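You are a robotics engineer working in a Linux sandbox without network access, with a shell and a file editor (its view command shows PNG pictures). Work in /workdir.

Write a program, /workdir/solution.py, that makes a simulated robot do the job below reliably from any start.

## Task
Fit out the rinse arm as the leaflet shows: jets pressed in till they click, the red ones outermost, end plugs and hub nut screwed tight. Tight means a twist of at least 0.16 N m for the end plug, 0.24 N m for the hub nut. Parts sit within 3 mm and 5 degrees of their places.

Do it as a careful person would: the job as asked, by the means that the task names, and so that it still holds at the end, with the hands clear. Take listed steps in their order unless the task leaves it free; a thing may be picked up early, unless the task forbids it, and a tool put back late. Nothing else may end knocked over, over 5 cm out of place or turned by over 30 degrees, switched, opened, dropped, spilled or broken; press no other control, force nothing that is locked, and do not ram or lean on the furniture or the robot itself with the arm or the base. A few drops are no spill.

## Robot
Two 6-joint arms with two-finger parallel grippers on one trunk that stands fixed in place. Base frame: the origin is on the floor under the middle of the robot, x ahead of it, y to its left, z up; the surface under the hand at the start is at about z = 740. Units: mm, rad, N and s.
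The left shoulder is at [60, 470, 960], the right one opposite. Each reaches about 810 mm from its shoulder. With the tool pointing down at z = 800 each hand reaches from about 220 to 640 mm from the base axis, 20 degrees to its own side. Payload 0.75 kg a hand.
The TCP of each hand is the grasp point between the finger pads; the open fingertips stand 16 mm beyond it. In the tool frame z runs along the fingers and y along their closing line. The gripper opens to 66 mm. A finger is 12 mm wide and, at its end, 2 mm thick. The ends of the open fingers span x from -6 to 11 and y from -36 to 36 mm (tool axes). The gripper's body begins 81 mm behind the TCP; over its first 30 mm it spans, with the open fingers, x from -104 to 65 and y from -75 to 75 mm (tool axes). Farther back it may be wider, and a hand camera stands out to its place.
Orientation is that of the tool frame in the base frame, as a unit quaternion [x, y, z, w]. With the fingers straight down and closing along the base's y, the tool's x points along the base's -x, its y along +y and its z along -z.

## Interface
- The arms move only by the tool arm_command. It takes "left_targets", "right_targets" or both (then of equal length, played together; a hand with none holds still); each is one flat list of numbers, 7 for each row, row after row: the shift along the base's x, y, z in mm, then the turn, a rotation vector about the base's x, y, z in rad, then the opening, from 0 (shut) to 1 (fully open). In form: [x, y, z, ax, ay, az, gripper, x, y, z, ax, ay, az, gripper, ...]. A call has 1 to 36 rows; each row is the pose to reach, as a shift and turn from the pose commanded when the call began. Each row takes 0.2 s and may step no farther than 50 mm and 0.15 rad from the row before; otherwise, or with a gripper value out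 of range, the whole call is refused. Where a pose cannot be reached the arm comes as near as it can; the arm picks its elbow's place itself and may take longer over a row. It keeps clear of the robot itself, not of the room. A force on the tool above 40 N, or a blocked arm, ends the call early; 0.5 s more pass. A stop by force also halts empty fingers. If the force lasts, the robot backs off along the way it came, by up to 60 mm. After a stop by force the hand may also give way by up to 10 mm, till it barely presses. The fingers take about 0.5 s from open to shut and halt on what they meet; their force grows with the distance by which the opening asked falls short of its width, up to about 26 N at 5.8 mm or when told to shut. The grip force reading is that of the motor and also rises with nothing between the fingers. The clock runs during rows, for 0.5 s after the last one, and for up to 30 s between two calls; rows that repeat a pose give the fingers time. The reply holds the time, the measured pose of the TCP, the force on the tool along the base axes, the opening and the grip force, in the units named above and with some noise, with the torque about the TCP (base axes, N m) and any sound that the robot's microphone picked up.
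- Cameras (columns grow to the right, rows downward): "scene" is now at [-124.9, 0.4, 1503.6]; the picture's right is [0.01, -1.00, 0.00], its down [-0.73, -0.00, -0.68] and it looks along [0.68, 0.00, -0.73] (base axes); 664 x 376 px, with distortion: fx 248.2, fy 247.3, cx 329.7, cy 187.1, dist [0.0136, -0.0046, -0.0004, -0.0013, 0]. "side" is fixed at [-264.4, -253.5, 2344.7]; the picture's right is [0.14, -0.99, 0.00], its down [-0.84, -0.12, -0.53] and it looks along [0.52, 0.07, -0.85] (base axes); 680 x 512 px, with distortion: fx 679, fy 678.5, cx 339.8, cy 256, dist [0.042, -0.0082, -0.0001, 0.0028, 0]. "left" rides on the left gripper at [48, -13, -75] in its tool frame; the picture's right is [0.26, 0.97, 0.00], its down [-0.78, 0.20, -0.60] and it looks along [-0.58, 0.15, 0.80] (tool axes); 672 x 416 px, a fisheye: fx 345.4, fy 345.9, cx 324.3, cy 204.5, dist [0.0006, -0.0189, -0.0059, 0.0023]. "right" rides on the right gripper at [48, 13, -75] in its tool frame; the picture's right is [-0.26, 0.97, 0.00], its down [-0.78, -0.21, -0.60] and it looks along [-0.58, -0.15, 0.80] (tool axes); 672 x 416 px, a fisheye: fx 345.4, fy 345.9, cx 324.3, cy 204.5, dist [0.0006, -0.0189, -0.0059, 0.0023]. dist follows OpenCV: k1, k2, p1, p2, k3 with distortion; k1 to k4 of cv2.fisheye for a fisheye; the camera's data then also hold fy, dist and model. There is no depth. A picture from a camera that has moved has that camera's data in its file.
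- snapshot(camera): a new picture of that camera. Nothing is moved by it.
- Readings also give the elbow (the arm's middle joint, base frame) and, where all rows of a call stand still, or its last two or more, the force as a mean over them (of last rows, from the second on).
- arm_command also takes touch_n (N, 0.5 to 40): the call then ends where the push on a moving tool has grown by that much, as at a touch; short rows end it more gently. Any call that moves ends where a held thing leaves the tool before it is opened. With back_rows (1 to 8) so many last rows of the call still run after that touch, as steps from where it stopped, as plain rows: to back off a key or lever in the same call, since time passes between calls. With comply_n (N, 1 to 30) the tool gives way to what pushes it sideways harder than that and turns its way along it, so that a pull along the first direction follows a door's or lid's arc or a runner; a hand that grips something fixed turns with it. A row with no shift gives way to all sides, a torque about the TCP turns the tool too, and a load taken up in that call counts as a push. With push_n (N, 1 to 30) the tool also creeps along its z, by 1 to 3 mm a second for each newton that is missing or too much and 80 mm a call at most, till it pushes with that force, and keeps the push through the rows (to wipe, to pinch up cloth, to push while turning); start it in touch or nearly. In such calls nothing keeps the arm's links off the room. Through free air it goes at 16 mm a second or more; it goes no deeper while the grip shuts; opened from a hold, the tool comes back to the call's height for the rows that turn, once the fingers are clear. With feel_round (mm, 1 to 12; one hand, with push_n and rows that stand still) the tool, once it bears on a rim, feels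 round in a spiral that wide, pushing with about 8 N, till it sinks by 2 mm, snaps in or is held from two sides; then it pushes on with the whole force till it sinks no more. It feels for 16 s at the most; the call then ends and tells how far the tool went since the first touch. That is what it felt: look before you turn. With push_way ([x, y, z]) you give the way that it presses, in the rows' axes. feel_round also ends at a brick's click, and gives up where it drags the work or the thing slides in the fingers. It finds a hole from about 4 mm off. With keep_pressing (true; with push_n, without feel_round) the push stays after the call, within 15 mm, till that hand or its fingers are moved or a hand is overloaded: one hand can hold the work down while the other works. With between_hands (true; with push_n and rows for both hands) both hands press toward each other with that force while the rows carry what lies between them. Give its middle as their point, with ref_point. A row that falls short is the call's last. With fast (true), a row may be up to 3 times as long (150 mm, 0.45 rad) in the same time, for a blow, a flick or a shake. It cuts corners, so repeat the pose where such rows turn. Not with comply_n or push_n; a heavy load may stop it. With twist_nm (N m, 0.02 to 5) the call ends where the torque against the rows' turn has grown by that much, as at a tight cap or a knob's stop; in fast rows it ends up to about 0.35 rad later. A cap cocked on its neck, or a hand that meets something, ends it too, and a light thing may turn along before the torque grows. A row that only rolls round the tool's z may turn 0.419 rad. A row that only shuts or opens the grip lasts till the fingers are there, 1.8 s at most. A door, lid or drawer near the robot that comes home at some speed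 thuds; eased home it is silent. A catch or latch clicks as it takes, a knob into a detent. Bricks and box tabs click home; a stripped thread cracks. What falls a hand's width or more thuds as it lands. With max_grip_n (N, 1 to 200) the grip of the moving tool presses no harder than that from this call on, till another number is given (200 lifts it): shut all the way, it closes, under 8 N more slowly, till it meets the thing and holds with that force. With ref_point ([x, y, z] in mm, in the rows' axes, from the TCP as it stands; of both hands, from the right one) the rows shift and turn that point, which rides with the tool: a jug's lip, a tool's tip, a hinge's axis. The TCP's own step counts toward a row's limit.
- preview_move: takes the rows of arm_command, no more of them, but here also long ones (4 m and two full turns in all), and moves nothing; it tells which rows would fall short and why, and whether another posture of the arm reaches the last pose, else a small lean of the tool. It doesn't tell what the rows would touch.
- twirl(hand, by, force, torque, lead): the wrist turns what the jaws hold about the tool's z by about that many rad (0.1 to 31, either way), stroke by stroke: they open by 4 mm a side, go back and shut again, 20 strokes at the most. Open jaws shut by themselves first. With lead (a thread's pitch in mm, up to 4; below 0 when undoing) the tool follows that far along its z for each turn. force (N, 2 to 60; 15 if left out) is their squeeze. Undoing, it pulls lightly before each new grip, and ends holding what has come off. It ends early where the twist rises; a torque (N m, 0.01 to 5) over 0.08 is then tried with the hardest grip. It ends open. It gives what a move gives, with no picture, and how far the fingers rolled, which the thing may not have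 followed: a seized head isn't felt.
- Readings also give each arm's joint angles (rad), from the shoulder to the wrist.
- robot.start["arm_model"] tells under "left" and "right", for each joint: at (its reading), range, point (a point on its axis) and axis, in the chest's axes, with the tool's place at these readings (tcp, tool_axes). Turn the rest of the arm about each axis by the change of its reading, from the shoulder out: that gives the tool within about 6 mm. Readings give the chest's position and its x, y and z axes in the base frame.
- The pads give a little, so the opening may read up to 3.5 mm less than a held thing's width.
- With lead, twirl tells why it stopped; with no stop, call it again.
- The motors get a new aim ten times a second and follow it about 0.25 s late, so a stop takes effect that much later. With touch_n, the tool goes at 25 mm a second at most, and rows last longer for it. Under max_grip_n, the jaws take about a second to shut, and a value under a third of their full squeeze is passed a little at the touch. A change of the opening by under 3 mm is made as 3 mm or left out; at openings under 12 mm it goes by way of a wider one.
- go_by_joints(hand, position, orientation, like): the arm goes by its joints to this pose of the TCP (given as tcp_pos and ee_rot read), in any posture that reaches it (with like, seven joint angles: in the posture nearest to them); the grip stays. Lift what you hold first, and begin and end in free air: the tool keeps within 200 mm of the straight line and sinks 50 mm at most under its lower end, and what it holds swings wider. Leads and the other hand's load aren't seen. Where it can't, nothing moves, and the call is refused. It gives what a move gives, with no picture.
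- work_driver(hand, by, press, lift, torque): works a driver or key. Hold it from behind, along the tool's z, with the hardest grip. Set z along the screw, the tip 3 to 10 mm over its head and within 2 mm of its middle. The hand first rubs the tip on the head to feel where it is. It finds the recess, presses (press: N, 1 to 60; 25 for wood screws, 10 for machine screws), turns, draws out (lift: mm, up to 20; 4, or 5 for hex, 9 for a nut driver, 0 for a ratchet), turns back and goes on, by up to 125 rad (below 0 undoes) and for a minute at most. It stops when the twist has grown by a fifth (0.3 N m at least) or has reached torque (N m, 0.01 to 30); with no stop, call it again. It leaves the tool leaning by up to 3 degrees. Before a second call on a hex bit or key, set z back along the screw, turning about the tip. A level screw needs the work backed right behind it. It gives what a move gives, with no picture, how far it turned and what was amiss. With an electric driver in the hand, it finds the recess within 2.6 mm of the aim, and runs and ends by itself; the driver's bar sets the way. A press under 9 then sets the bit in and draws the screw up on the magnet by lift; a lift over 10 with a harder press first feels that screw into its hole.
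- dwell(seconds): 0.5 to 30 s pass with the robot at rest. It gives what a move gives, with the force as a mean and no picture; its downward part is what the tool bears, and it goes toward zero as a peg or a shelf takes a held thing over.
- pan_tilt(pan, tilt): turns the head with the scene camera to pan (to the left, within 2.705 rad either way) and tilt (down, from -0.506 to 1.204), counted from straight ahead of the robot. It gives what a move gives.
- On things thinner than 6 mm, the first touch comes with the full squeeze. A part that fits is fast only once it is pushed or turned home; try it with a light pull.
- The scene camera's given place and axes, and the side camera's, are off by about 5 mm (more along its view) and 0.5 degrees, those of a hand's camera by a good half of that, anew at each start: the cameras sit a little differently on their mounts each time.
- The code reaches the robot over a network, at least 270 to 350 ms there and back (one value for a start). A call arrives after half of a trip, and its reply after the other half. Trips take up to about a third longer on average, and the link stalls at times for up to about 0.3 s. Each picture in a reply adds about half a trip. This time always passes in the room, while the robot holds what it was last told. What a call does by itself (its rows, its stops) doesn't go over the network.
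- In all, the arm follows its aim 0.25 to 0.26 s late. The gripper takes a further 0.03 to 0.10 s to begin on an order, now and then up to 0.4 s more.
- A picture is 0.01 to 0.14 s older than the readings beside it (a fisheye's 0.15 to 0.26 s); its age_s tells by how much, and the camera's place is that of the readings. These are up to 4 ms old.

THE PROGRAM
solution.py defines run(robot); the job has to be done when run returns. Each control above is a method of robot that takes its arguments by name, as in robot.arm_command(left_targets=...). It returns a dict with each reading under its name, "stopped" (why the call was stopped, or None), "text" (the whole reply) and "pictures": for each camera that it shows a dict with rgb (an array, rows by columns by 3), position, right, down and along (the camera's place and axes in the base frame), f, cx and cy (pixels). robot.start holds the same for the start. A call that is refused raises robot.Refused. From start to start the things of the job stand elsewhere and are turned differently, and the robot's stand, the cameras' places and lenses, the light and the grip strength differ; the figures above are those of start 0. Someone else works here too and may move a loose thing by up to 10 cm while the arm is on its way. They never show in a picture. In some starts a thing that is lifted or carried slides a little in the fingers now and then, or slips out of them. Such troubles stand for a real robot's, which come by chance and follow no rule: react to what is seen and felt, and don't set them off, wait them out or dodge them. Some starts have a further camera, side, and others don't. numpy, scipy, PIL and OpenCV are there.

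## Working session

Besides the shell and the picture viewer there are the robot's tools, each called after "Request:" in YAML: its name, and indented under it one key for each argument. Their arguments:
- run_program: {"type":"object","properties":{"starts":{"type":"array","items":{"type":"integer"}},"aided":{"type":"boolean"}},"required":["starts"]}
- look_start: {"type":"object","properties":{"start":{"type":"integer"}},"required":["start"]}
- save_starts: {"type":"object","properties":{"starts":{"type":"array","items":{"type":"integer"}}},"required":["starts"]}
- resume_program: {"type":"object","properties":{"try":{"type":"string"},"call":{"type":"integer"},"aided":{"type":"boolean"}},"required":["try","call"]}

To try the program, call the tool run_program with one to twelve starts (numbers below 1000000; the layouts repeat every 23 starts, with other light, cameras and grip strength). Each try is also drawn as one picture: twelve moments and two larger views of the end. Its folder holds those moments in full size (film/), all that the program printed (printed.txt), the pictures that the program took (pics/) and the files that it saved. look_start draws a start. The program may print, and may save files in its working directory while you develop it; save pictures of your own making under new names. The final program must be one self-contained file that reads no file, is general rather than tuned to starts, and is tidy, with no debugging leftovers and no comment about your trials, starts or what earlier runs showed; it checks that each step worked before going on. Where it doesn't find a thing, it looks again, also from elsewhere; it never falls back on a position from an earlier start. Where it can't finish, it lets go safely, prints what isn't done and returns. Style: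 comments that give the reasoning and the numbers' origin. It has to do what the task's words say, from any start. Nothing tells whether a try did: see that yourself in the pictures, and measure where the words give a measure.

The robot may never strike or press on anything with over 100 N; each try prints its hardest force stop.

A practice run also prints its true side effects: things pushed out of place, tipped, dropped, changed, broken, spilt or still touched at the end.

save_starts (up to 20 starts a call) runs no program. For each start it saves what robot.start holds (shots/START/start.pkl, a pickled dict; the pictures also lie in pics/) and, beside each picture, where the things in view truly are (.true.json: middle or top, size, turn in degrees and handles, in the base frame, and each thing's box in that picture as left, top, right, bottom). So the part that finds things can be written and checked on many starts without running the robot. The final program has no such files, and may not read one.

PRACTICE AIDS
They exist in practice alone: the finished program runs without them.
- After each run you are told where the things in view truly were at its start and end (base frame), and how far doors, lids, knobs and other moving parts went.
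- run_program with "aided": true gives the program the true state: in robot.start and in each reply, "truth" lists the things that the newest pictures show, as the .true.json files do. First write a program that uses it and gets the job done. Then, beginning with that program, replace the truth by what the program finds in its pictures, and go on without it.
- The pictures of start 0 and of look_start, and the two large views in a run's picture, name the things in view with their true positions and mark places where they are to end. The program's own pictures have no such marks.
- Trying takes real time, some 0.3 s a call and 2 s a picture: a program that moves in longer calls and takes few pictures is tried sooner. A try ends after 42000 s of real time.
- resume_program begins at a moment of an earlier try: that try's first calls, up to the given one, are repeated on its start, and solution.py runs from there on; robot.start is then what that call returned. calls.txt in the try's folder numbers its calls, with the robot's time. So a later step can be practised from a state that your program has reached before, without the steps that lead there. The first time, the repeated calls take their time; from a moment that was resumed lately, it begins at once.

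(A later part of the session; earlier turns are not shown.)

Request:
run_program:
  starts: [200,203,205,207,208,209,210,211,212,213,214,215]

```text
start 200: the program ran to its end; ended at 2070 s after 1060 calls; force stops 0; side effects: none; picture: runs/038_start200/film.png
truly, at the start (base frame, mm): bearing bush middle [445.0, 85.0, 750.0], turned -84.0 degrees; hub seal middle [535.0, 146.0, 744.0], turned -84.0 degrees; hub cover middle [729.0, -485.0, 744.0], turned -91.0 degrees; red drive jet middle [370.0, -92.0, 760.0], turned -63.0 degrees; blue fan jet middle [350.0, -52.0, 760.0], turned -63.0 degrees; blue fan jet middle [391.0, -133.0, 760.0], turned -63.0 degrees; blue fan jet middle [389.0, -258.0, 760.0], turned -106.0 degrees; blue fan jet middle [402.0, -215.0, 760.0], turned -106.0 degrees; red drive jet middle [377.0, -302.0, 760.0], turned -106.0 degrees; end plug middle [325.0, -3.0, 759.0], turned -63.0 degrees; end plug middle [362.0, -355.0, 759.0], turned -106.0 degrees; hub nut middle [469.0, -436.0, 747.0], turned -108.0 degrees; left jet rack middle [357.0, -66.0, 748.0], turned -63.0 degrees; right jet rack middle [381.0, -287.0, 748.0], turned -106.0 degrees; rinse arm middle [585.0, -150.0, 785.0], turned -90.0 degrees
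truly, at the end (base frame, mm): bearing bush middle [585.0, -150.0, 785.0], turned -126.0 degrees; hub seal middle [584.0, -149.0, 789.0], turned -118.0 degrees; hub cover middle [584.0, -150.0, 799.0], turned -73.0 degrees; red drive jet middle [585.0, -14.0, 779.0], turned -65.0 degrees; blue fan jet middle [585.0, -54.0, 779.0], turned -73.0 degrees; blue fan jet middle [585.0, -94.0, 779.0], turned -162.0 degrees; blue fan jet middle [585.0, -204.0, 779.0], turned -150.0 degrees; blue fan jet middle [585.0, -244.0, 779.0], turned -88.0 degrees; red drive jet middle [585.0, -284.0, 779.0], turned -32.0 degrees; end plug middle [586.0, 38.0, 777.0], turned 38.0 degrees; end plug middle [584.0, -336.0, 777.0], turned -2.0 degrees; hub nut middle [585.0, -149.0, 810.0], turned -8.0 degrees; right jet rack middle [383.0, -283.0, 748.0], turned -106.0 degrees
The rinse arm is fitted out.

start 203: the program ran to its end; ended at 2039 s after 1092 calls; force stops 0; side effects: none; picture: runs/038_start203/film.png
truly, at the start (base frame, mm): bearing bush middle [562.0, 122.0, 750.0], turned -63.0 degrees; hub seal middle [682.0, 177.0, 744.0], turned -80.0 degrees; hub cover middle [634.0, -455.0, 744.0], turned -78.0 degrees; red drive jet middle [458.0, 33.0, 760.0], turned -73.0 degrees; blue fan jet middle [444.0, 76.0, 760.0], turned -73.0 degrees; blue fan jet middle [471.0, -10.0, 760.0], turned -73.0 degrees; blue fan jet middle [467.0, -209.0, 760.0], turned -114.0 degrees; blue fan jet middle [485.0, -168.0, 760.0], turned -114.0 degrees; red drive jet middle [449.0, -250.0, 760.0], turned -114.0 degrees; end plug middle [428.0, 128.0, 759.0], turned -73.0 degrees; end plug middle [426.0, -300.0, 759.0], turned -114.0 degrees; hub nut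 middle [481.0, -382.0, 747.0], turned -81.0 degrees; left jet rack middle [449.0, 62.0, 748.0], turned -73.0 degrees; right jet rack middle [455.0, -236.0, 748.0], turned -114.0 degrees; rinse arm middle [585.0, -150.0, 785.0], turned -90.0 degrees
truly, at the end (base frame, mm): bearing bush middle [585.0, -151.0, 785.0], turned -140.0 degrees; hub seal middle [584.0, -151.0, 789.0], turned -173.0 degrees; hub cover middle [586.0, -150.0, 799.0], turned -49.0 degrees; red drive jet middle [586.0, -15.0, 779.0], turned -81.0 degrees; blue fan jet middle [586.0, -55.0, 779.0], turned -144.0 degrees; blue fan jet middle [586.0, -95.0, 779.0], turned -166.0 degrees; blue fan jet middle [586.0, -205.0, 779.0], turned -134.0 degrees; blue fan jet middle [586.0, -245.0, 779.0], turned -106.0 degrees; red drive jet middle [586.0, -285.0, 779.0], turned -85.0 degrees; end plug middle [586.0, 37.0, 777.0], turned 14.0 degrees; end plug middle [586.0, -337.0, 777.0], turned -28.0 degrees; hub nut middle [586.0, -150.0, 810.0], turned 12.0 degrees; right jet rack middle [455.0, -239.0, 748.0], turned -115.0 degrees
TROUBLE 33 bearing bush the bearing bush is not where it was thought to be
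The rinse arm is fitted out.

start 205: the program ran to its end; ended at 2281 s after 1202 calls; force stops 0; side effects: none; picture: runs/038_start205/film.png
truly, at the start (base frame, mm): bearing bush middle [560.0, 200.0, 750.0], turned -100.0 degrees; hub seal middle [703.0, 186.0, 744.0], turned -59.0 degrees; hub cover middle [775.0, -384.0, 744.0], turned -66.0 degrees; red drive jet middle [473.0, -15.0, 760.0], turned -100.0 degrees; blue fan jet middle [481.0, 29.0, 760.0], turned -100.0 degrees; blue fan jet middle [464.0, -60.0, 760.0], turned -100.0 degrees; blue fan jet middle [384.0, -255.0, 760.0], turned -97.0 degrees; blue fan jet middle [389.0, -211.0, 760.0], turned -97.0 degrees; red drive jet middle [379.0, -300.0, 760.0], turned -97.0 degrees; end plug middle [491.0, 83.0, 759.0], turned -100.0 degrees; end plug middle [372.0, -355.0, 759.0], turned -97.0 degrees; hub nut middle [600.0, -432.0, 747.0], turned -77.0 degrees; left jet rack middle [478.0, 14.0, 748.0], turned -100.0 degrees; right jet rack middle [380.0, -285.0, 748.0], turned -97.0 degrees; rinse arm middle [585.0, -150.0, 785.0], turned -90.0 degrees
truly, at the end (base frame, mm): bearing bush middle [585.0, -150.0, 785.0], turned 172.0 degrees; hub seal middle [584.0, -150.0, 789.0], turned -134.0 degrees; hub cover middle [585.0, -149.0, 799.0], turned -73.0 degrees; red drive jet middle [585.0, -14.0, 779.0], turned -93.0 degrees; blue fan jet middle [585.0, -54.0, 779.0], turned -161.0 degrees; blue fan jet middle [585.0, -94.0, 779.0], turned -125.0 degrees; blue fan jet middle [585.0, -204.0, 779.0], turned -132.0 degrees; blue fan jet middle [585.0, -244.0, 779.0], turned -161.0 degrees; red drive jet middle [585.0, -284.0, 779.0], turned -50.0 degrees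; end plug middle [586.0, 38.0, 777.0], turned -26.0 degrees; end plug middle [585.0, -336.0, 777.0], turned 5.0 degrees; hub nut middle [585.0, -149.0, 810.0], turned -52.0 degrees; right jet rack middle [381.0, -286.0, 748.0], turned -97.0 degrees
TROUBLE 978 end plug the end plug has turned in the fingers
TROUBLE 1021 end plug the end plug has turned in the fingers
The rinse arm is fitted out.

start 207: the program ran to its end; ended at 2142 s after 1138 calls; force stops 0; side effects: none; picture: runs/038_start207/film.png
truly, at the start (base frame, mm): bearing bush middle [490.0, 129.0, 750.0], turned -87.0 degrees; hub seal middle [687.0, 165.0, 744.0], turned -125.0 degrees; hub cover middle [686.0, -425.0, 744.0], turned -95.0 degrees; red drive jet middle [386.0, -105.0, 760.0], turned -88.0 degrees; blue fan jet middle [384.0, -60.0, 760.0], turned -88.0 degrees; blue fan jet middle [388.0, -150.0, 760.0], turned -88.0 degrees; blue fan jet middle [396.0, -284.0, 760.0], turned -93.0 degrees; blue fan jet middle [398.0, -239.0, 760.0], turned -93.0 degrees; red drive jet middle [394.0, -329.0, 760.0], turned -93.0 degrees; end plug middle [382.0, -5.0, 759.0], turned -88.0 degrees; end plug middle [391.0, -384.0, 759.0], turned -93.0 degrees; hub nut middle [599.0, -435.0, 747.0], turned -127.0 degrees; right jet rack middle [394.0, -314.0, 748.0], turned -93.0 degrees; left jet rack middle [385.0, -75.0, 748.0], turned -88.0 degrees; rinse arm middle [585.0, -150.0, 785.0], turned -90.0 degrees
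truly, at the end (base frame, mm): bearing bush middle [585.0, -151.0, 785.0], turned -140.0 degrees; hub seal middle [585.0, -151.0, 789.0], turned 136.0 degrees; hub cover middle [585.0, -150.0, 799.0], turned -73.0 degrees; red drive jet middle [586.0, -15.0, 779.0], turned -89.0 degrees; blue fan jet middle [586.0, -55.0, 779.0], turned -164.0 degrees; blue fan jet middle [585.0, -95.0, 779.0], turned 177.0 degrees; blue fan jet middle [585.0, -205.0, 779.0], turned -132.0 degrees; blue fan jet middle [585.0, -245.0, 779.0], turned -61.0 degrees; red drive jet middle [585.0, -285.0, 779.0], turned -34.0 degrees; end plug middle [586.0, 37.0, 777.0], turned 11.0 degrees; end plug middle [585.0, -337.0, 777.0], turned 18.0 degrees; hub nut middle [585.0, -150.0, 810.0], turned -114.0 degrees; right jet rack middle [395.0, -314.0, 748.0], turned -93.0 degrees
TROUBLE 729 red jet the red jet has turned in the fingers
The rinse arm is fitted out.

start 208: the program ran to its end; ended at 2066 s after 1112 calls; force stops 0; side effects: none; picture: runs/038_start208/film.png
truly, at the start (base frame, mm): bearing bush middle [556.0, 140.0, 750.0], turned -81.0 degrees; hub seal middle [651.0, 155.0, 744.0], turned -73.0 degrees; hub cover middle [686.0, -492.0, 744.0], turned -103.0 degrees; red drive jet middle [417.0, -102.0, 760.0], turned -109.0 degrees; blue fan jet middle [432.0, -59.0, 760.0], turned -109.0 degrees; blue fan jet middle [403.0, -145.0, 760.0], turned -109.0 degrees; blue fan jet middle [431.0, -305.0, 760.0], turned -66.0 degrees; blue fan jet middle [412.0, -264.0, 760.0], turned -66.0 degrees; red drive jet middle [449.0, -346.0, 760.0], turned -66.0 degrees; end plug middle [449.0, -7.0, 759.0], turned -109.0 degrees; end plug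 middle [472.0, -396.0, 759.0], turned -66.0 degrees; hub nut middle [514.0, -486.0, 747.0], turned -126.0 degrees; right jet rack middle [443.0, -332.0, 748.0], turned -66.0 degrees; left jet rack middle [427.0, -74.0, 748.0], turned -109.0 degrees; rinse arm middle [585.0, -150.0, 785.0], turned -90.0 degrees
truly, at the end (base frame, mm): hub cover middle [585.0, -150.0, 799.0], turned -75.0 degrees; red drive jet middle [585.0, -15.0, 779.0], turned -105.0 degrees; blue fan jet middle [585.0, -55.0, 779.0], turned 176.0 degrees; blue fan jet middle [585.0, -95.0, 779.0], turned -122.0 degrees; blue fan jet middle [585.0, -205.0, 779.0], turned -1.0 degrees; blue fan jet middle [585.0, -245.0, 779.0], turned -25.0 degrees; red drive jet middle [585.0, -285.0, 779.0], turned -24.0 degrees; end plug middle [586.0, 37.0, 777.0], turned -25.0 degrees; end plug middle [585.0, -337.0, 777.0], turned 37.0 degrees; hub nut middle [585.0, -150.0, 810.0], turned -2.0 degrees; right jet rack middle [443.0, -332.0, 748.0], turned -66.0 degrees
The rinse arm is fitted out.

start 209: the program ran to its end; ended at 2093 s after 1125 calls; force stops 0; side effects: none; picture: runs/038_start209/film.png
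truly, at the start (base frame, mm): bearing bush middle [533.0, 206.0, 750.0], turned -106.0 degrees; hub seal middle [626.0, 136.0, 744.0], turned -61.0 degrees; hub cover middle [664.0, -420.0, 744.0], turned -59.0 degrees; red drive jet middle [440.0, 16.0, 760.0], turned -79.0 degrees; blue fan jet middle [431.0, 60.0, 760.0], turned -79.0 degrees; blue fan jet middle [449.0, -28.0, 760.0], turned -79.0 degrees; blue fan jet middle [416.0, -301.0, 760.0], turned -95.0 degrees; blue fan jet middle [420.0, -257.0, 760.0], turned -95.0 degrees; red drive jet middle [411.0, -346.0, 760.0], turned -95.0 degrees; end plug middle [420.0, 114.0, 759.0], turned -79.0 degrees; end plug middle [406.0, -401.0, 759.0], turned -95.0 degrees; hub nut middle [494.0, -395.0, 747.0], turned -56.0 degrees; right jet rack middle [413.0, -331.0, 748.0], turned -95.0 degrees; left jet rack middle [434.0, 45.0, 748.0], turned -79.0 degrees; rinse arm middle [585.0, -150.0, 785.0], turned -90.0 degrees
truly, at the end (base frame, mm): hub cover middle [585.0, -150.0, 799.0], turned -23.0 degrees; red drive jet middle [585.0, -15.0, 779.0], turned -93.0 degrees; blue fan jet middle [585.0, -55.0, 779.0], turned -157.0 degrees; blue fan jet middle [585.0, -95.0, 779.0], turned -118.0 degrees; blue fan jet middle [585.0, -205.0, 779.0], turned -128.0 degrees; blue fan jet middle [585.0, -245.0, 779.0], turned -56.0 degrees; red drive jet middle [585.0, -285.0, 779.0], turned -43.0 degrees; end plug middle [586.0, 37.0, 777.0], turned -77.0 degrees; end plug middle [584.0, -337.0, 777.0], turned 12.0 degrees; hub nut middle [585.0, -150.0, 810.0], turned 39.0 degrees; right jet rack middle [413.0, -332.0, 748.0], turned -95.0 degrees
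The rinse arm is fitted out.

start 210: the program ran to its end; ended at 2080 s after 1069 calls; force stops 0; side effects: none; picture: runs/038_start210/film.png
truly, at the start (base frame, mm): bearing bush middle [476.0, 101.0, 750.0], turned -57.0 degrees; hub seal middle [560.0, 155.0, 744.0], turned -123.0 degrees; hub cover middle [695.0, -463.0, 744.0], turned -66.0 degrees; red drive jet middle [408.0, 13.0, 760.0], turned -90.0 degrees; blue fan jet middle [408.0, 58.0, 760.0], turned -90.0 degrees; blue fan jet middle [408.0, -32.0, 760.0], turned -90.0 degrees; blue fan jet middle [328.0, -186.0, 760.0], turned -78.0 degrees; blue fan jet middle [318.0, -142.0, 760.0], turned -78.0 degrees; red drive jet middle [337.0, -230.0, 760.0], turned -78.0 degrees; end plug middle [408.0, 113.0, 759.0], turned -90.0 degrees; end plug middle [348.0, -284.0, 759.0], turned -78.0 degrees; hub nut middle [474.0, -397.0, 747.0], turned -71.0 degrees; right jet rack middle [334.0, -216.0, 748.0], turned -78.0 degrees; left jet rack middle [408.0, 43.0, 748.0], turned -90.0 degrees; rinse arm middle [585.0, -150.0, 785.0], turned -90.0 degrees
truly, at the end (base frame, mm): bearing bush middle [584.0, -150.0, 785.0], turned -134.0 degrees; hub seal middle [584.0, -151.0, 789.0], turned -166.0 degrees; hub cover middle [585.0, -150.0, 799.0], turned -36.0 degrees; red drive jet middle [585.0, -15.0, 779.0], turned -101.0 degrees; blue fan jet middle [585.0, -55.0, 779.0], turned -160.0 degrees; blue fan jet middle [585.0, -95.0, 779.0], turned -121.0 degrees; blue fan jet middle [585.0, -205.0, 779.0], turned -130.0 degrees; blue fan jet middle [585.0, -245.0, 779.0], turned -61.0 degrees; red drive jet middle [585.0, -285.0, 779.0], turned -57.0 degrees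; end plug middle [585.0, 37.0, 777.0], turned -6.0 degrees; end plug middle [584.0, -337.0, 777.0], turned -91.0 degrees; hub nut middle [585.0, -150.0, 810.0], turned -61.0 degrees; right jet rack middle [333.0, -218.0, 748.0], turned -78.0 degrees
The rinse arm is fitted out.

start 211: the program ran to its end; ended at 2059 s after 1128 calls; force stops 0; side effects: none; picture: runs/038_start211/film.png
truly, at the start (base frame, mm): bearing bush middle [523.0, 175.0, 750.0], turned -105.0 degrees; hub seal middle [671.0, 170.0, 744.0], turned -94.0 degrees; hub cover middle [673.0, -481.0, 744.0], turned -55.0 degrees; red drive jet middle [439.0, 9.0, 760.0], turned -74.0 degrees; blue fan jet middle [426.0, 53.0, 760.0], turned -74.0 degrees; blue fan jet middle [452.0, -34.0, 760.0], turned -74.0 degrees; blue fan jet middle [501.0, -343.0, 760.0], turned -93.0 degrees; blue fan jet middle [503.0, -298.0, 760.0], turned -93.0 degrees; red drive jet middle [499.0, -388.0, 760.0], turned -93.0 degrees; end plug middle [411.0, 105.0, 759.0], turned -74.0 degrees; end plug middle [496.0, -442.0, 759.0], turned -93.0 degrees; hub nut middle [580.0, -428.0, 747.0], turned -63.0 degrees; left jet rack middle [430.0, 38.0, 748.0], turned -74.0 degrees; rinse arm middle [585.0, -150.0, 785.0], turned -90.0 degrees; right jet rack middle [499.0, -373.0, 748.0], turned -93.0 degrees
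truly, at the end (base frame, mm): bearing bush middle [585.0, -150.0, 785.0], turned -151.0 degrees; hub seal middle [585.0, -151.0, 789.0], turned 166.0 degrees; hub cover middle [585.0, -150.0, 799.0], turned -13.0 degrees; red drive jet middle [585.0, -15.0, 779.0], turned -87.0 degrees; blue fan jet middle [585.0, -55.0, 779.0], turned -146.0 degrees; blue fan jet middle [585.0, -95.0, 779.0], turned -176.0 degrees; blue fan jet middle [585.0, -205.0, 779.0], turned -110.0 degrees; blue fan jet middle [585.0, -245.0, 779.0], turned -53.0 degrees; red drive jet middle [585.0, -285.0, 779.0], turned -44.0 degrees; end plug middle [586.0, 37.0, 777.0], turned 12.0 degrees; end plug middle [585.0, -337.0, 777.0], turned 0.0 degrees; hub nut middle [585.0, -150.0, 810.0], turned -54.0 degrees; right jet rack middle [498.0, -373.0, 748.0], turned -93.0 degrees
The rinse arm is fitted out.

start 212: the program ran to its end; ended at 2083 s after 1115 calls; force stops 1, the hardest at 40 N; side effects: none; picture: runs/038_start212/film.png
truly, at the start (base frame, mm): bearing bush middle [460.0, 107.0, 750.0], turned -69.0 degrees; hub seal middle [622.0, 156.0, 744.0], turned -86.0 degrees; hub cover middle [698.0, -452.0, 744.0], turned -73.0 degrees; red drive jet middle [391.0, -84.0, 760.0], turned -67.0 degrees; blue fan jet middle [374.0, -42.0, 760.0], turned -67.0 degrees; blue fan jet middle [408.0, -125.0, 760.0], turned -67.0 degrees; blue fan jet middle [395.0, -274.0, 760.0], turned -118.0 degrees; blue fan jet middle [416.0, -234.0, 760.0], turned -118.0 degrees; red drive jet middle [374.0, -313.0, 760.0], turned -118.0 degrees; end plug middle [353.0, 9.0, 759.0], turned -67.0 degrees; end plug middle [348.0, -362.0, 759.0], turned -118.0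 degrees; hub nut middle [575.0, -454.0, 747.0], turned -69.0 degrees; right jet rack middle [381.0, -300.0, 748.0], turned -118.0 degrees; left jet rack middle [379.0, -56.0, 748.0], turned -67.0 degrees; rinse arm middle [585.0, -150.0, 785.0], turned -90.0 degrees
truly, at the end (base frame, mm): bearing bush middle [584.0, -151.0, 785.0], turned -120.0 degrees; hub seal middle [583.0, -151.0, 789.0], turned -163.0 degrees; hub cover middle [585.0, -150.0, 799.0], turned -44.0 degrees; red drive jet middle [585.0, -15.0, 779.0], turned -139.0 degrees; blue fan jet middle [585.0, -55.0, 779.0], turned -151.0 degrees; blue fan jet middle [585.0, -95.0, 779.0], turned -165.0 degrees; blue fan jet middle [585.0, -205.0, 779.0], turned -159.0 degrees; blue fan jet middle [585.0, -245.0, 779.0], turned -93.0 degrees; red drive jet middle [585.0, -285.0, 779.0], turned -74.0 degrees; end plug middle [585.0, 37.0, 777.0], turned 28.0 degrees; end plug middle [584.0, -337.0, 777.0], turned -17.0 degrees; hub nut middle [585.0, -150.0, 810.0], turned 23.0 degrees; right jet rack middle [382.0, -300.0, 748.0], turned -119.0 degrees
TROUBLE 72 bearing bush  the force on the tool passed its limit at 40 N (t
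TROUBLE 117 hub seal the hub seal is not where it was thought to be
TROUBLE 960 end plug the end plug has turned in the fingers
The rinse arm is fitted out.

start 213: the program ran to its end; ended at 2147 s after 1142 calls; force stops 0; side effects: none; picture: runs/038_start213/film.png
truly, at the start (base frame, mm): bearing bush middle [525.0, 122.0, 750.0], turned -118.0 degrees; hub seal middle [670.0, 187.0, 744.0], turned -57.0 degrees; hub cover middle [659.0, -431.0, 744.0], turned -89.0 degrees; red drive jet middle [440.0, 36.0, 760.0], turned -99.0 degrees; blue fan jet middle [448.0, 80.0, 760.0], turned -99.0 degrees; blue fan jet middle [433.0, -9.0, 760.0], turned -99.0 degrees; blue fan jet middle [457.0, -165.0, 760.0], turned -92.0 degrees; blue fan jet middle [459.0, -120.0, 760.0], turned -92.0 degrees; red drive jet middle [456.0, -210.0, 760.0], turned -92.0 degrees; end plug middle [456.0, 134.0, 759.0], turned -99.0 degrees; end plug middle [454.0, -265.0, 759.0], turned -92.0 degrees; hub nut middle [441.0, -450.0, 747.0], turned -111.0 degrees; right jet rack middle [457.0, -195.0, 748.0], turned -92.0 degrees; rinse arm middle [585.0, -150.0, 785.0], turned -90.0 degrees; left jet rack middle [445.0, 65.0, 748.0], turned -99.0 degrees
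truly, at the end (base frame, mm): hub cover middle [585.0, -149.0, 799.0], turned -52.0 degrees; red drive jet middle [585.0, -15.0, 779.0], turned -113.0 degrees; blue fan jet middle [585.0, -55.0, 779.0], turned -161.0 degrees; blue fan jet middle [585.0, -95.0, 779.0], turned -140.0 degrees; end plug middle [586.0, 37.0, 777.0], turned -98.0 degrees; end plug middle [584.0, -337.0, 777.0], turned -23.0 degrees; hub nut middle [585.0, -150.0, 810.0], turned -28.0 degrees; right jet rack middle [457.0, -195.0, 748.0], turned -92.0 degrees
The rinse arm is fitted out.

start 214: the program ran to its end; ended at 2217 s after 1128 calls; force stops 0; side effects: none; picture: runs/038_start214/film.png
truly, at the start (base frame, mm): bearing bush middle [525.0, 166.0, 750.0], turned -56.0 degrees; hub seal middle [707.0, 156.0, 744.0], turned -103.0 degrees; hub cover middle [688.0, -478.0, 744.0], turned -120.0 degrees; red drive jet middle [436.0, -53.0, 760.0], turned -99.0 degrees; blue fan jet middle [443.0, -8.0, 760.0], turned -99.0 degrees; blue fan jet middle [429.0, -97.0, 760.0], turned -99.0 degrees; blue fan jet middle [462.0, -271.0, 760.0], turned -103.0 degrees; blue fan jet middle [472.0, -227.0, 760.0], turned -103.0 degrees; red drive jet middle [452.0, -315.0, 760.0], turned -103.0 degrees; end plug middle [451.0, 46.0, 759.0], turned -99.0 degrees; end plug middle [440.0, -369.0, 759.0], turned -103.0 degrees; hub nut middle [450.0, -459.0, 747.0], turned -70.0 degrees; right jet rack middle [455.0, -301.0, 748.0], turned -103.0 degrees; left jet rack middle [441.0, -23.0, 748.0], turned -99.0 degrees; rinse arm middle [585.0, -150.0, 785.0], turned -90.0 degrees
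truly, at the end (base frame, mm): bearing bush middle [584.0, -150.0, 785.0], turned -106.0 degrees; hub seal middle [583.0, -150.0, 789.0], turned 121.0 degrees; hub cover middle [584.0, -150.0, 799.0], turned -89.0 degrees; red drive jet middle [585.0, -15.0, 779.0], turned -96.0 degrees; blue fan jet middle [585.0, -55.0, 779.0], turned -163.0 degrees; blue fan jet middle [585.0, -95.0, 779.0], turned -122.0 degrees; blue fan jet middle [585.0, -205.0, 779.0], turned -129.0 degrees; blue fan jet middle [584.0, -245.0, 779.0], turned -81.0 degrees; red drive jet middle [584.0, -285.0, 779.0], turned -50.0 degrees; end plug middle [585.0, 37.0, 777.0], turned -13.0 degrees; end plug middle [584.0, -337.0, 777.0], turned -7.0 degrees; hub nut middle [585.0, -150.0, 810.0], turned 22.0 degrees; right jet rack middle [456.0, -298.0, 748.0], turned -103.0 degrees
TROUBLE 723 red jet the red jet has turned in the fingers
The rinse arm is fitted out.

start 215: the program ran to its end; ended at 2117 s after 1107 calls; force stops 0; side effects: none; picture: runs/038_start215/film.png
truly, at the start (base frame, mm): bearing bush middle [580.0, 205.0, 750.0], turned -96.0 degrees; hub seal middle [716.0, 177.0, 744.0], turned -94.0 degrees; hub cover middle [699.0, -473.0, 744.0], turned -84.0 degrees; red drive jet middle [362.0, -8.0, 760.0], turned -127.0 degrees; blue fan jet middle [389.0, 28.0, 760.0], turned -127.0 degrees; blue fan jet middle [335.0, -44.0, 760.0], turned -127.0 degrees; blue fan jet middle [485.0, -258.0, 760.0], turned -95.0 degrees; blue fan jet middle [489.0, -213.0, 760.0], turned -95.0 degrees; red drive jet middle [481.0, -303.0, 760.0], turned -95.0 degrees; end plug middle [422.0, 72.0, 759.0], turned -127.0 degrees; end plug middle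 [476.0, -358.0, 759.0], turned -95.0 degrees; hub nut middle [475.0, -477.0, 747.0], turned -60.0 degrees; right jet rack middle [483.0, -288.0, 748.0], turned -95.0 degrees; left jet rack middle [380.0, 16.0, 748.0], turned -127.0 degrees; rinse arm middle [585.0, -150.0, 785.0], turned -90.0 degrees; leaflet middle [798.0, -193.0, 873.0], turned -77.0 degrees
truly, at the end (base frame, mm): bearing bush middle [584.0, -150.0, 785.0], turned -121.0 degrees; hub seal middle [584.0, -151.0, 789.0], turned -168.0 degrees; hub cover middle [584.0, -150.0, 799.0], turned -53.0 degrees; red drive jet middle [585.0, -15.0, 779.0], turned -139.0 degrees; blue fan jet middle [585.0, -55.0, 779.0], turned -147.0 degrees; blue fan jet middle [585.0, -95.0, 779.0], turned -167.0 degrees; blue fan jet middle [585.0, -205.0, 779.0], turned -116.0 degrees; blue fan jet middle [585.0, -245.0, 779.0], turned -81.0 degrees; red drive jet middle [585.0, -285.0, 779.0], turned -57.0 degrees; end plug middle [586.0, 37.0, 777.0], turned -41.0 degrees; end plug middle [584.0, -337.0, 777.0], turned -10.0 degrees; hub nut middle [585.0, -150.0, 810.0], turned 43.0 degrees; right jet rack middle [483.0, -287.0, 748.0], turned -95.0 degrees
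The rinse arm is fitted out.
```

```bash
cd /workdir/dev; python st.py 038 | cut -c1-200; for s in 207 214; do grep -B8 -A1 "TROUBLE" /workdir/runs/038_start$s/log.txt | cut -c1-150; done
```

```text
== 038_start200
  seal0 cost 0.0 tries1 minsup0.77 slid [2. 0. 0.] [ 2. -0.  1.] [ 1.  0. -2.]
  nut0 cost 0.3 tries1 minsup0.86 strokes5 [0.22 0.31 0.55] [0.04 0.06 0.4 ]
  blu-95 cost 0.13 tries1 minsup0.76 snap12 slid [ 2. -0. -1.]
  plug-187 cost 0.4 tries1 minsup0.83 strokes3 [-0.01  0.08  0.23] [0.19 0.3 ]
  plug187 cost 1.52 tries1 minsup0.83 slid [ 1. -0.  2.] strokes4 [0.03 0.2  0.29] [0.23 0.3 ]
  snaps ['12', '12', '16', '20', '12', '16']
== 038_start203
  bush0 cost tries0 minsup0.0 !!the bearing bush is not where it was thought to be
  seal0 cost 0.01 tries1 minsup0.83 slid [2. 0. 0.]
  nut0 cost 0.29 tries1 minsup0.86 strokes4 [0.18 0.22 0.44] [0.61]
  plug-187 cost 0.32 tries1 minsup0.94 strokes3 [0.09 0.13 0.28] [0.38]
  plug187 cost 1.43 tries1 minsup0.78 strokes4 [0.11 0.16 0.25] [0.4]
  snaps ['8', '16', '12', '8', '16', '16']
== 038_start205
  seal0 cost 0.02 tries1 minsup0.8 slid [ 1. -0. -2.]
  cove0 cost 2.57 tries1 minsup0.78
  nut0 cost 0.26 tries1 minsup0.83 strokes5 [0.32 0.42] [-0.05  0.36  0.45]
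  plug-187 cost 0.37 tries1 minsup0.85 strokes5 [0.02 0.16 0.28] [0.37]
  plug187 cost 4.14 tries1 minsup0.81 slid [-3.  0.  2.] !!the end plug has turned in the fingers
  plug187 cost 3.9 tries1 minsup0.77 !!the end plug has turned in the fingers
  plug187 cost tries0 minsup0.88 strokes5 [0.21 0.28] [0.13 0.08 0.21]
  snaps ['16', '16', '12', '8', '20', '16']
== 038_start207
  bush0 cost 5.97 tries1 minsup0.75 slid [ 2. -0. -0.]
  nut0 cost 0.23 tries1 minsup0.88 strokes5 [0.24 0.32 0.44] [ 0.11 -0.08  0.39]
  blu-55 cost 0.16 tries1 minsup0.81 snap12 slid [ 2. -0. -1.]
  blu95 cost 0.48 tries1 minsup0.64 snap12
  red135 cost 0.95 tries2 minsup0.77 !!the red jet has turned in the fingers
  red135 cost tries0 minsup0.93 snap16
  plug-187 cost 0.38 tries1 minsup0.85 strokes4 [-0.01  0.14  0.28] [0.31]
  plug187 cost 1.69 tries1 minsup0.76 strokes4 [0.11 0.02 0.23] [0.39]
  snaps ['12', '20', '16', '12', '20', '16']
== 038_start208
  bush0 cost 0.01 tries1 minsup0.9 slid [-2. -0. -0.]
  seal0 cost 0.02 tries1 minsup0.76 slid [ 2.  0. -1.]
  nut0 cost 0.31 tries2 minsup0.84 slid [-3.  0. -1.] strokes5 [0.26 0.43] [-0.06  0.45]
  plug-187 cost 0.31 tries1 minsup0.92 strokes3 [0.17 0.17 0.23] [0.39]
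  plug187 cost 2.81 tries1 minsup0.78 strokes4 [0.08 0.2  0.28] [0.11 0.23 0.31]
  snaps ['12', '12', '16', '12', '8']
== 038_start209
  nut0 cost 0.34 tries1 minsup0.87 strokes5 [0.27 0.25 0.44] [-0.06  0.14  0.46]
  blu95 cost 0.56 tries1 minsup0.74 snap12 slid [-2. -0. -2.] [1. 0. 2.]
  plug-187 cost 0.34 tries1 minsup0.85 strokes4 [0.08 0.16 0.41] [0.23 0.17 0.47]
  plug187 cost 3.47 tries2 minsup0.73 slid [-0. -0. -2.] strokes4 [-0.19  0.06  0.24] [0.32]
  snaps ['12', '16', '16', '12', '16', '12']
== 038_start210
  bush0 cost 3.87 tries1 minsup0.85
  nut0 cost 0.31 tries1 minsup0.85 slid [ 2. -0. -0.] strokes5 [0.17 0.37 0.57] [-0.02  0.07  0.5 ]
  blu-55 cost 0.16 tries1 minsup0.81 snap8 slid [ 2. -0. -0.]
  plug-187 cost 0.35 tries1 minsup0.81 strokes3 [0.17 0.16 0.27] [0.29]
  plug187 cost 1.93 tries2 minsup0.77 strokes5 [0.43] [0.39]
  snaps ['8', '16', '8', '16', '16', '8']
== 038_start211
  bush0 cost 0.03 tries1 minsup0.88 slid [-2. -0. -0.]
  seal0 cost 0.01 tries3 minsup0.76
  cove0 cost 0.0 tries1 minsup0.88 slid [-2.  0.  1.]
  nut0 cost 0.25 tries1 minsup0.87 strokes5 [0.17 0.33 0.57] [ 0.02 -0.08  0.41]
  plug-187 cost 0.29 tries1 minsup0.83 strokes4 [0.16 0.25 0.31] [0.24 0.33]
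  plug187 cost 2.19 tries1 minsup0.78 strokes4 [0.04 0.04 0.31] [0.22 0.32]
  snaps ['16', '12', '8', '16', '8', '8']
== 038_start212
  bush0 cost 0.43 tries1 minsup0.86 72 stopped in row 4 (right hand): the force on the tool pass !!stopped in row 4 (right hand): the force on the to
  bush0 cost tries0 minsup0.9
  seal0 cost tries0 minsup0.0 !!the hub seal is not where it was thought to be
  seal0 cost 0.0 tries1 minsup0.81 slid [-3. -0. -0.]
  nut0 cost 0.22 tries1 minsup0.87 strokes5 [0.01 0.24 0.46] [-0.01  0.34  0.64]
  plug-187 cost 0.43 tries1 minsup0.88 strokes3 [0.05 0.15 0.24] [0.12 0.57]
  plug187 cost 3.74 tries1 minsup0.77 !!the end plug has turned in the fingers
  plug187 cost tries0 minsup0.84 strokes4 [0.15 0.17 0.27] [0.25 0.43]
  snaps ['24', '16', '8', '12', '20', '12']
== 038_start213
  bush0 cost 0.01 tries2 minsup0.87
  seal0 cost 0.01 tries2 minsup0.68 slid [-0. -0.  2.]
  nut0 cost 0.33 tries1 minsup0.84 strokes5 [0.15 0.26 0.43] [0.28 0.36 0.47]
  plug-187 cost 0.29 tries1 minsup0.9 strokes4 [0.1  0.18 0.29] [0.19 0.28]
  plug187 cost 2.9 tries2 minsup0.79 strokes4 [0.07 0.06 0.32] [0.21 0.05 0.28]
  snaps ['8', '12', '12', '12', '12', '12']
== 038_start214
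  seal0 cost 0.1 tries1 minsup0.79 slid [-3. -0.  0.]
  nut0 cost 0.37 tries1 minsup0.85 strokes5 [0.08 0.25 0.38] [-0.03  0.27  0.41]
  blu95 cost 0.51 tries1 minsup0.8 snap16 slid [-2.  0.  1.]
  red135 cost 0.98 tries1 minsup0.78 slid [-2. -0.  1.] !!the red jet has turned in the fingers
  plug-187 cost 0.32 tries1 minsup0.91 strokes3 [0.08 0.21 0.3 ] [0.25 0.29]
  plug187 cost 2.59 tries1 minsup0.77 strokes3 [ 0.11  0.21 -0.08] [0.35]
  snaps ['12', '20', '8', '16', '12', '8']
== 038_start215
  nut0 cost 0.29 tries1 minsup0.86 strokes5 [0.37 0.48] [0.04 0.48]
  blu-55 cost 0.1 tries3 minsup0.78 snap12
  plug-187 cost 0.3 tries1 minsup0.87 strokes3 [0.13 0.17 0.31] [0.3]
  plug187 cost 1.78 tries1 minsup0.82 slid [-2.  0. -1.] strokes4 [0.21 0.14 0.25] [0.28]
  snaps ['12', '16', '16', '12', '24', '16']
   urge 12 [ 0.7  -0.08  6.1 ]
717 held [ 9.5 -0.  19.9] lean[-0.5 -1. ]  sup 0.77/198 0.89/732 moved [-0.16 -0.   -0.1 ]
   entered? jet 41 [ 0.72 -0.13  6.4 ] False [ 0.33 -0.22 -1.65]
719 held [ 8.9 -0.2 20.3] lean[-6.1 -0.7]  sup 0.94/193 0.90/837 moved [-0.62 -0.15  0.39]
   urge 4 [ 0.08 -0.56  4.66]
   urge 8 [-0.69 -0.65  0.99]
729 held [ 8.5 -0.2 20.4] lean[-2.6 -1.4]  sup 0.79/194 0.89/663 moved [-0.35 -0.    0.13]
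   entered? jet 31 [-0.01 -0.52  0.88] True [ 0.49 -0.04 -0.02]
!!! TROUBLE the red jet has turned in the fingers
CHECKPOINT 729
   gap 16.5
710 held [10.8  0.1 20.7] lean[ 0.8 -1.6]  sup 0.93/228 moved [0.02 0.11 0.29]
712 held [11.   0.1 20.4] lean[0.5 0.4]  sup 0.97/228 0.97/863 moved [ 0.18 -0.02 -0.31]
   urge 4 [-0.45 -1.27  6.88]
   urge 8 [-0.26 -1.26  6.5 ]
   urge 12 [-1.72 -1.41  0.95]
723 held [ 9.5  0.  21.3] lean[-7.9 -3.9]  sup 0.78/219 0.94/707 moved [-1.56 -0.06  0.97]
   entered? jet 36 [ 0.11 -0.68  1.12] True [ 0.29  0.4  -1.1 ]
!!! TROUBLE the red jet has turned in the fingers
CHECKPOINT 723
```

```bash
cd /workdir/dev; tail -22 /workdir/runs/038_start205/log.txt | cut -c1-150; grep -B12 -A3 "TROUBLE stopped" /workdir/runs/038_start212/log.txt | cut -c1-170
```

```text
1028 bar [ -0.4 188.1   5.4] lean[-0.1  1.2]  sup 0.88/274 0.88/161 moved [-0.36  1.08  0.21]
1034 bar [ -0.8 186.9   5.1] lean[-1.1 -0.4]  sup 0.96/285 0.95/393 moved [-0.78 -0.08 -0.28]
1042 bar [ -0.8 186.9   4.9] lean[-1.  -0.2]  sup 0.94/285 0.93/397 moved [-0.76 -0.09  0.11]
1050 bar [ -0.8 186.8   4.5] lean[-0.7 -0.1]  sup 0.99/286 0.97/394 moved [-0.84 -0.16  0.01]
1058 bar [ -0.7 186.8   4. ] lean[-0.6 -0. ]  sup 0.95/286 0.88/396 moved [-0.68 -0.18 -0.13]
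1066 bar [ -0.8 186.8   3.7] lean[-0.5 -0. ]  sup 0.91/288 0.85/393 moved [-0.78 -0.22  0.04]
1074 bar [ -0.5 186.8   3.2] lean[-0.9 -0. ]  sup 0.97/285 0.83/397 moved [-0.52 -0.16 -0.05]
1082 bar [ -0.7 186.8   3. ] lean[-0.7 -0.1]  sup 0.97/286 0.89/396 moved [-0.7  -0.18  0.13]
1090 bar [ -0.4 186.8   2.5] lean[-0.5 -0. ]  sup 0.93/286 0.89/385 moved [-0.44 -0.23 -0.14]
1098 bar [ -0.7 186.8   2.1] lean[-0.3  0. ]  sup 0.93/283 0.94/398 moved [-0.67 -0.2  -0.  ]
1106 bar [ -0.6 186.8   1.8] lean[-0.3 -0.1]  sup 0.94/284 0.92/394 moved [-0.64 -0.17  0.1 ]
   idle  [ 0.35  0.3   0.23  0.19  0.08 -0.01  0.11  0.13  0.21  0.25  0.32  0.37]
1120 bar [ -0.5 186.8   1.7] lean[-0.6 -0.2]  sup 0.92/286 0.90/394 moved [-0.52 -0.18 -0.11]
   rises [ 0.06  0.05 -0.07 -0.04 -0.07 -0.13 -0.05 -0.03 -0.   -0.07 -0.02 -0.02] 0.0
1139 bar [ -1.  186.9   1.5] lean[-0.4 -0.1]  sup 0.91/287 0.90/392 moved [-1.02 -0.14  0.14]
   rises [ 0.09  0.05  0.   -0.02 -0.03 -0.07 -0.05 -0.   -0.05 -0.07 -0.02 -0.05] 0.0
1158 bar [ -0.6 186.8   1. ] lean[-0.4  0.1]  sup 0.91/283 0.88/396 moved [-0.58 -0.16 -0.1 ]
   rises [ 0.05 -0.01 -0.03 -0.02 -0.08 -0.12 -0.02 -0.03 -0.04 -0.1   0.    0.12] 0.0
1177 bar [ -0.8 186.9   0.8] lean[-0.4 -0. ]  sup 0.92/283 0.92/399 moved [-0.79 -0.15  0.16]
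   rises [0.21 0.28] 0.0
1186 bar [ -0.6 186.8   0.7] lean[-0.4  0.1]  sup 0.92/282 0.90/388 moved [-0.61 -0.17  0.24]
   rises [ 0.21  0.23  0.21  0.21 -0.01 -0.    0.13  0.08  0.21] 0.2
34 table [-124.9  255.8   -0.3] lean[0. 0.]  sup 0.93/534 moved [-0.17  0.   -0.11]
   approach [-0.56  0.75 -2.55]
40 table [-124.6  256.    -0.6] lean[0. 0.]  sup 0.86/614 moved [ 0.29  0.17 -0.23]
   gap 23.5
45 held [ 9.3  0.  22. ] lean[0.2 0.3]  sup 0.96/489 moved [-0.66  0.   -0.37]
47 held [ 9.3 -0.1 22.2] lean[0.3 0. ]  sup 0.97/482 0.96/1050 moved [ 0.04 -0.06  0.2 ]
58 held [ 9.2 -0.  22.3] lean[-0.1  1.1]  sup 1.00/481 0.96/1451 moved [-0.09  0.04  0.13]
   entered? bush 38 [-0.54  0.13 35.31] True [-0.23 -0.26 -1.24]
64 bar [-0.   0.1  9.1] lean[-0.7 -0.3]  sup 0.89/395 0.86/1170 moved [-0.01  0.05  1.06]
   press 4 [0.12 0.17 3.88] [-6.1 -3.6  9.6] 15.5
   press 8 [0.33 0.19 3.26] [-7.4 -5.1 15.3] 15.5
   >> 72 stopped in row 4 (right hand): the force on the tool passed its limit at 40 N (the readings are from after the stop); the commanded pose is now the measured one
!!! TROUBLE stopped in row 4 (right hand): the force on the tool passed its limit at 40 N (the readings are from after the stop); the commanded pose is now the measured o
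CHECKPOINT 72
=== STEP bearing bush 0 152.0
79 bar [ 0.2 -0.3  1. ] lean[-0.2 -0.2]  sup 0.92/331 0.87/1213 moved [ 0.21 -0.34 -6.98]
```

```bash
cd /workdir/dev; for s in 205 212; do sed -n '/STEP end plug 187/,/^screw/p' /workdir/runs/038_start$s/log.txt | grep -v survey| cut -c1-130; done; grep -h -A1 "STEP end plug 187" /workdir/runs/03[678]*/log.txt | grep stance | cut -c1-60 | sort -k3 -n | awk 'NR%3==0'
```

```text
=== STEP end plug 187 1791.8
stance left 4.14 46.0 [-71.63   5.78] [497.43  81.25 754.94]
955 table [-94.4 232.1  16.5] lean[0. 0.]  sup 1.00/220 moved [-0.65  0.12  0.53]
957 table [-94.7 232.7  16.4] lean[0. 0.]  sup 1.00/256 moved [-0.34  0.59 -0.12]
   approach [ 0.22 -0.27  1.  ]
962 table [-94.8 233.1  16.6] lean[0. 0.]  sup 0.95/290 moved [-0.04  0.44  0.25]
   gap 26.6
967 held [10.4 -0.  21. ] lean[-1.3  0.4]  sup 0.94/252 moved [-0.85 -0.03 -0.1 ]
969 held [10.9 -0.1 20.3] lean[1. 0.]  sup 0.83/264 1.00/321 moved [ 0.47 -0.03 -0.69]
   urge 4 [-1.88 -0.01  7.17]
978 held [ 8.3  0.1 22.7] lean[-10.2  -0. ]  sup 0.81/248 0.87/388 moved [-2.55  0.19  2.38]
   entered? plug 35 [ 1.49 -0.12  7.51] False [-0.22 -0.11 -1.54]
!!! TROUBLE the end plug has turned in the fingers
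CHECKPOINT 978
=== STEP end plug 187 1844.9
980 held [ 8.3 -0.  21.9] lean[-0.7  1.9]  sup 0.94/246 moved [-0.   -0.14 -0.81]
stance left 3.9 46.0 [-93.92   5.78] [ 350.58 -123.59  746.91]
997 table [-241.    29.5    8.1] lean[0. 0.]  sup 0.80/194 moved [-0.15  2.13  0.07]
999 table [-240.7   30.2    8.4] lean[0. 0.]  sup 0.90/249 moved [0.24 0.66 0.31]
   approach [ 0.24 -0.86  0.22]
1004 table [-240.9   30.2    8.2] lean[0. 0.]  sup 0.94/288 moved [-0.13  0.01 -0.22]
   gap 26.6
1009 held [10.9  0.1 20.1] lean[-1.4 -0.6]  sup 0.87/265 moved [-0.32  0.1  -0.72]
1011 held [10.8  0.1 20.3] lean[0.1 0.6]  sup 0.89/258 0.98/266 moved [-0.05  0.04  0.28]
   urge 4 [-1.51 -0.06  5.57]
1020 held [10.6  0.2 21.2] lean[-0.9 -0.2]  sup 0.77/246 0.97/394 moved [-0.28  0.09  0.84]
   entered? plug 45 [-0.6   0.03  5.2 ] True [-0.16 -0.37 -2.31]
!!! TROUBLE the end plug has turned in the fingers
CHECKPOINT 1021
=== STEP end plug 187 1933.7
1026 bar [ -0.6 186.7   5.4] lean[-0.3  0.3]  sup 0.93/234 1.00/56 moved [-0.61 -0.26  0.18]
screw 3.88 46.0 5.75
=== STEP end plug 187 1722.1
stance left 3.74 46.0 [-92.82   5.06] [353.53   3.5  754.44]
931 table [-230.5  157.7   16.3] lean[0. 0.]  sup 1.00/152 moved [0.8  0.12 0.27]
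933 table [-230.5  157.9   16.2] lean[0. 0.]  sup 0.99/260 moved [-0.01  0.23 -0.08]
   approach [ 0.73 -0.07 -1.57]
940 table [-230.5  158.2   16.5] lean[0. 0.]  sup 0.97/300 moved [-0.05  0.34  0.32]
   gap 26.5
945 held [ 8.5 -0.1 19.5] lean[0.1 0.7]  sup 0.94/234 moved [-0.61 -0.12 -0.1 ]
947 held [ 8.5  0.  19.6] lean[ 0.8 -0.8]  sup 0.90/234 0.92/310 moved [0.03 0.12 0.11]
958 held [ 8.2 -0.1 20.3] lean[-1.1  0. ]  sup 0.77/227 0.95/368 moved [-0.25 -0.1   0.68]
   entered? plug 44 [ 0.53 -0.14  4.89] True [ 0.28  0.14 -3.08]
!!! TROUBLE the end plug has turned in the fingers
CHECKPOINT 960
=== STEP end plug 187 1789.9
965 bar [ -0.6 186.9   5.1] lean[ 0.  -0.1]  sup 1.00/174 1.00/24 moved [-0.62 -0.07 -0.11]
screw 3.94 46.0 5.07
stance left 1.39 42.0 [-98.19   4.97] [309.45 -23.56 752.89]
stance left 1.44 42.0 [-2.66  5.68] [425.23 133.42 755.06]
stance left 1.5 42.0 [-82.64   5.76] [424.51 134.4  754.22]
stance left 1.57 42.0 [-95.93   5.48] [322.61  -2.46 754.28]
stance left 1.75 42.0 [-88.3    5.06] [410.16   0.15 752.9 ]
stance left 1.81 42.0 [-80.72   5.35] [467.4  -28.13 754.37]
stance left 2.19 42.0 [-80.99   5.64] [409.34 108.38 754.56]
stance left 2.7 46.0 [-75.02   4.94] [479.57  50.13 754.01]
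stance left 2.86 46.0 [-81.63   5.89] [411.23  26.37 752.8 ]
stance left 3.1 46.0 [-20.03   5.59] [435.8   21.6  753.75]
stance left 3.74 46.0 [-92.82   5.06] [353.53   3.5  754.44]
```

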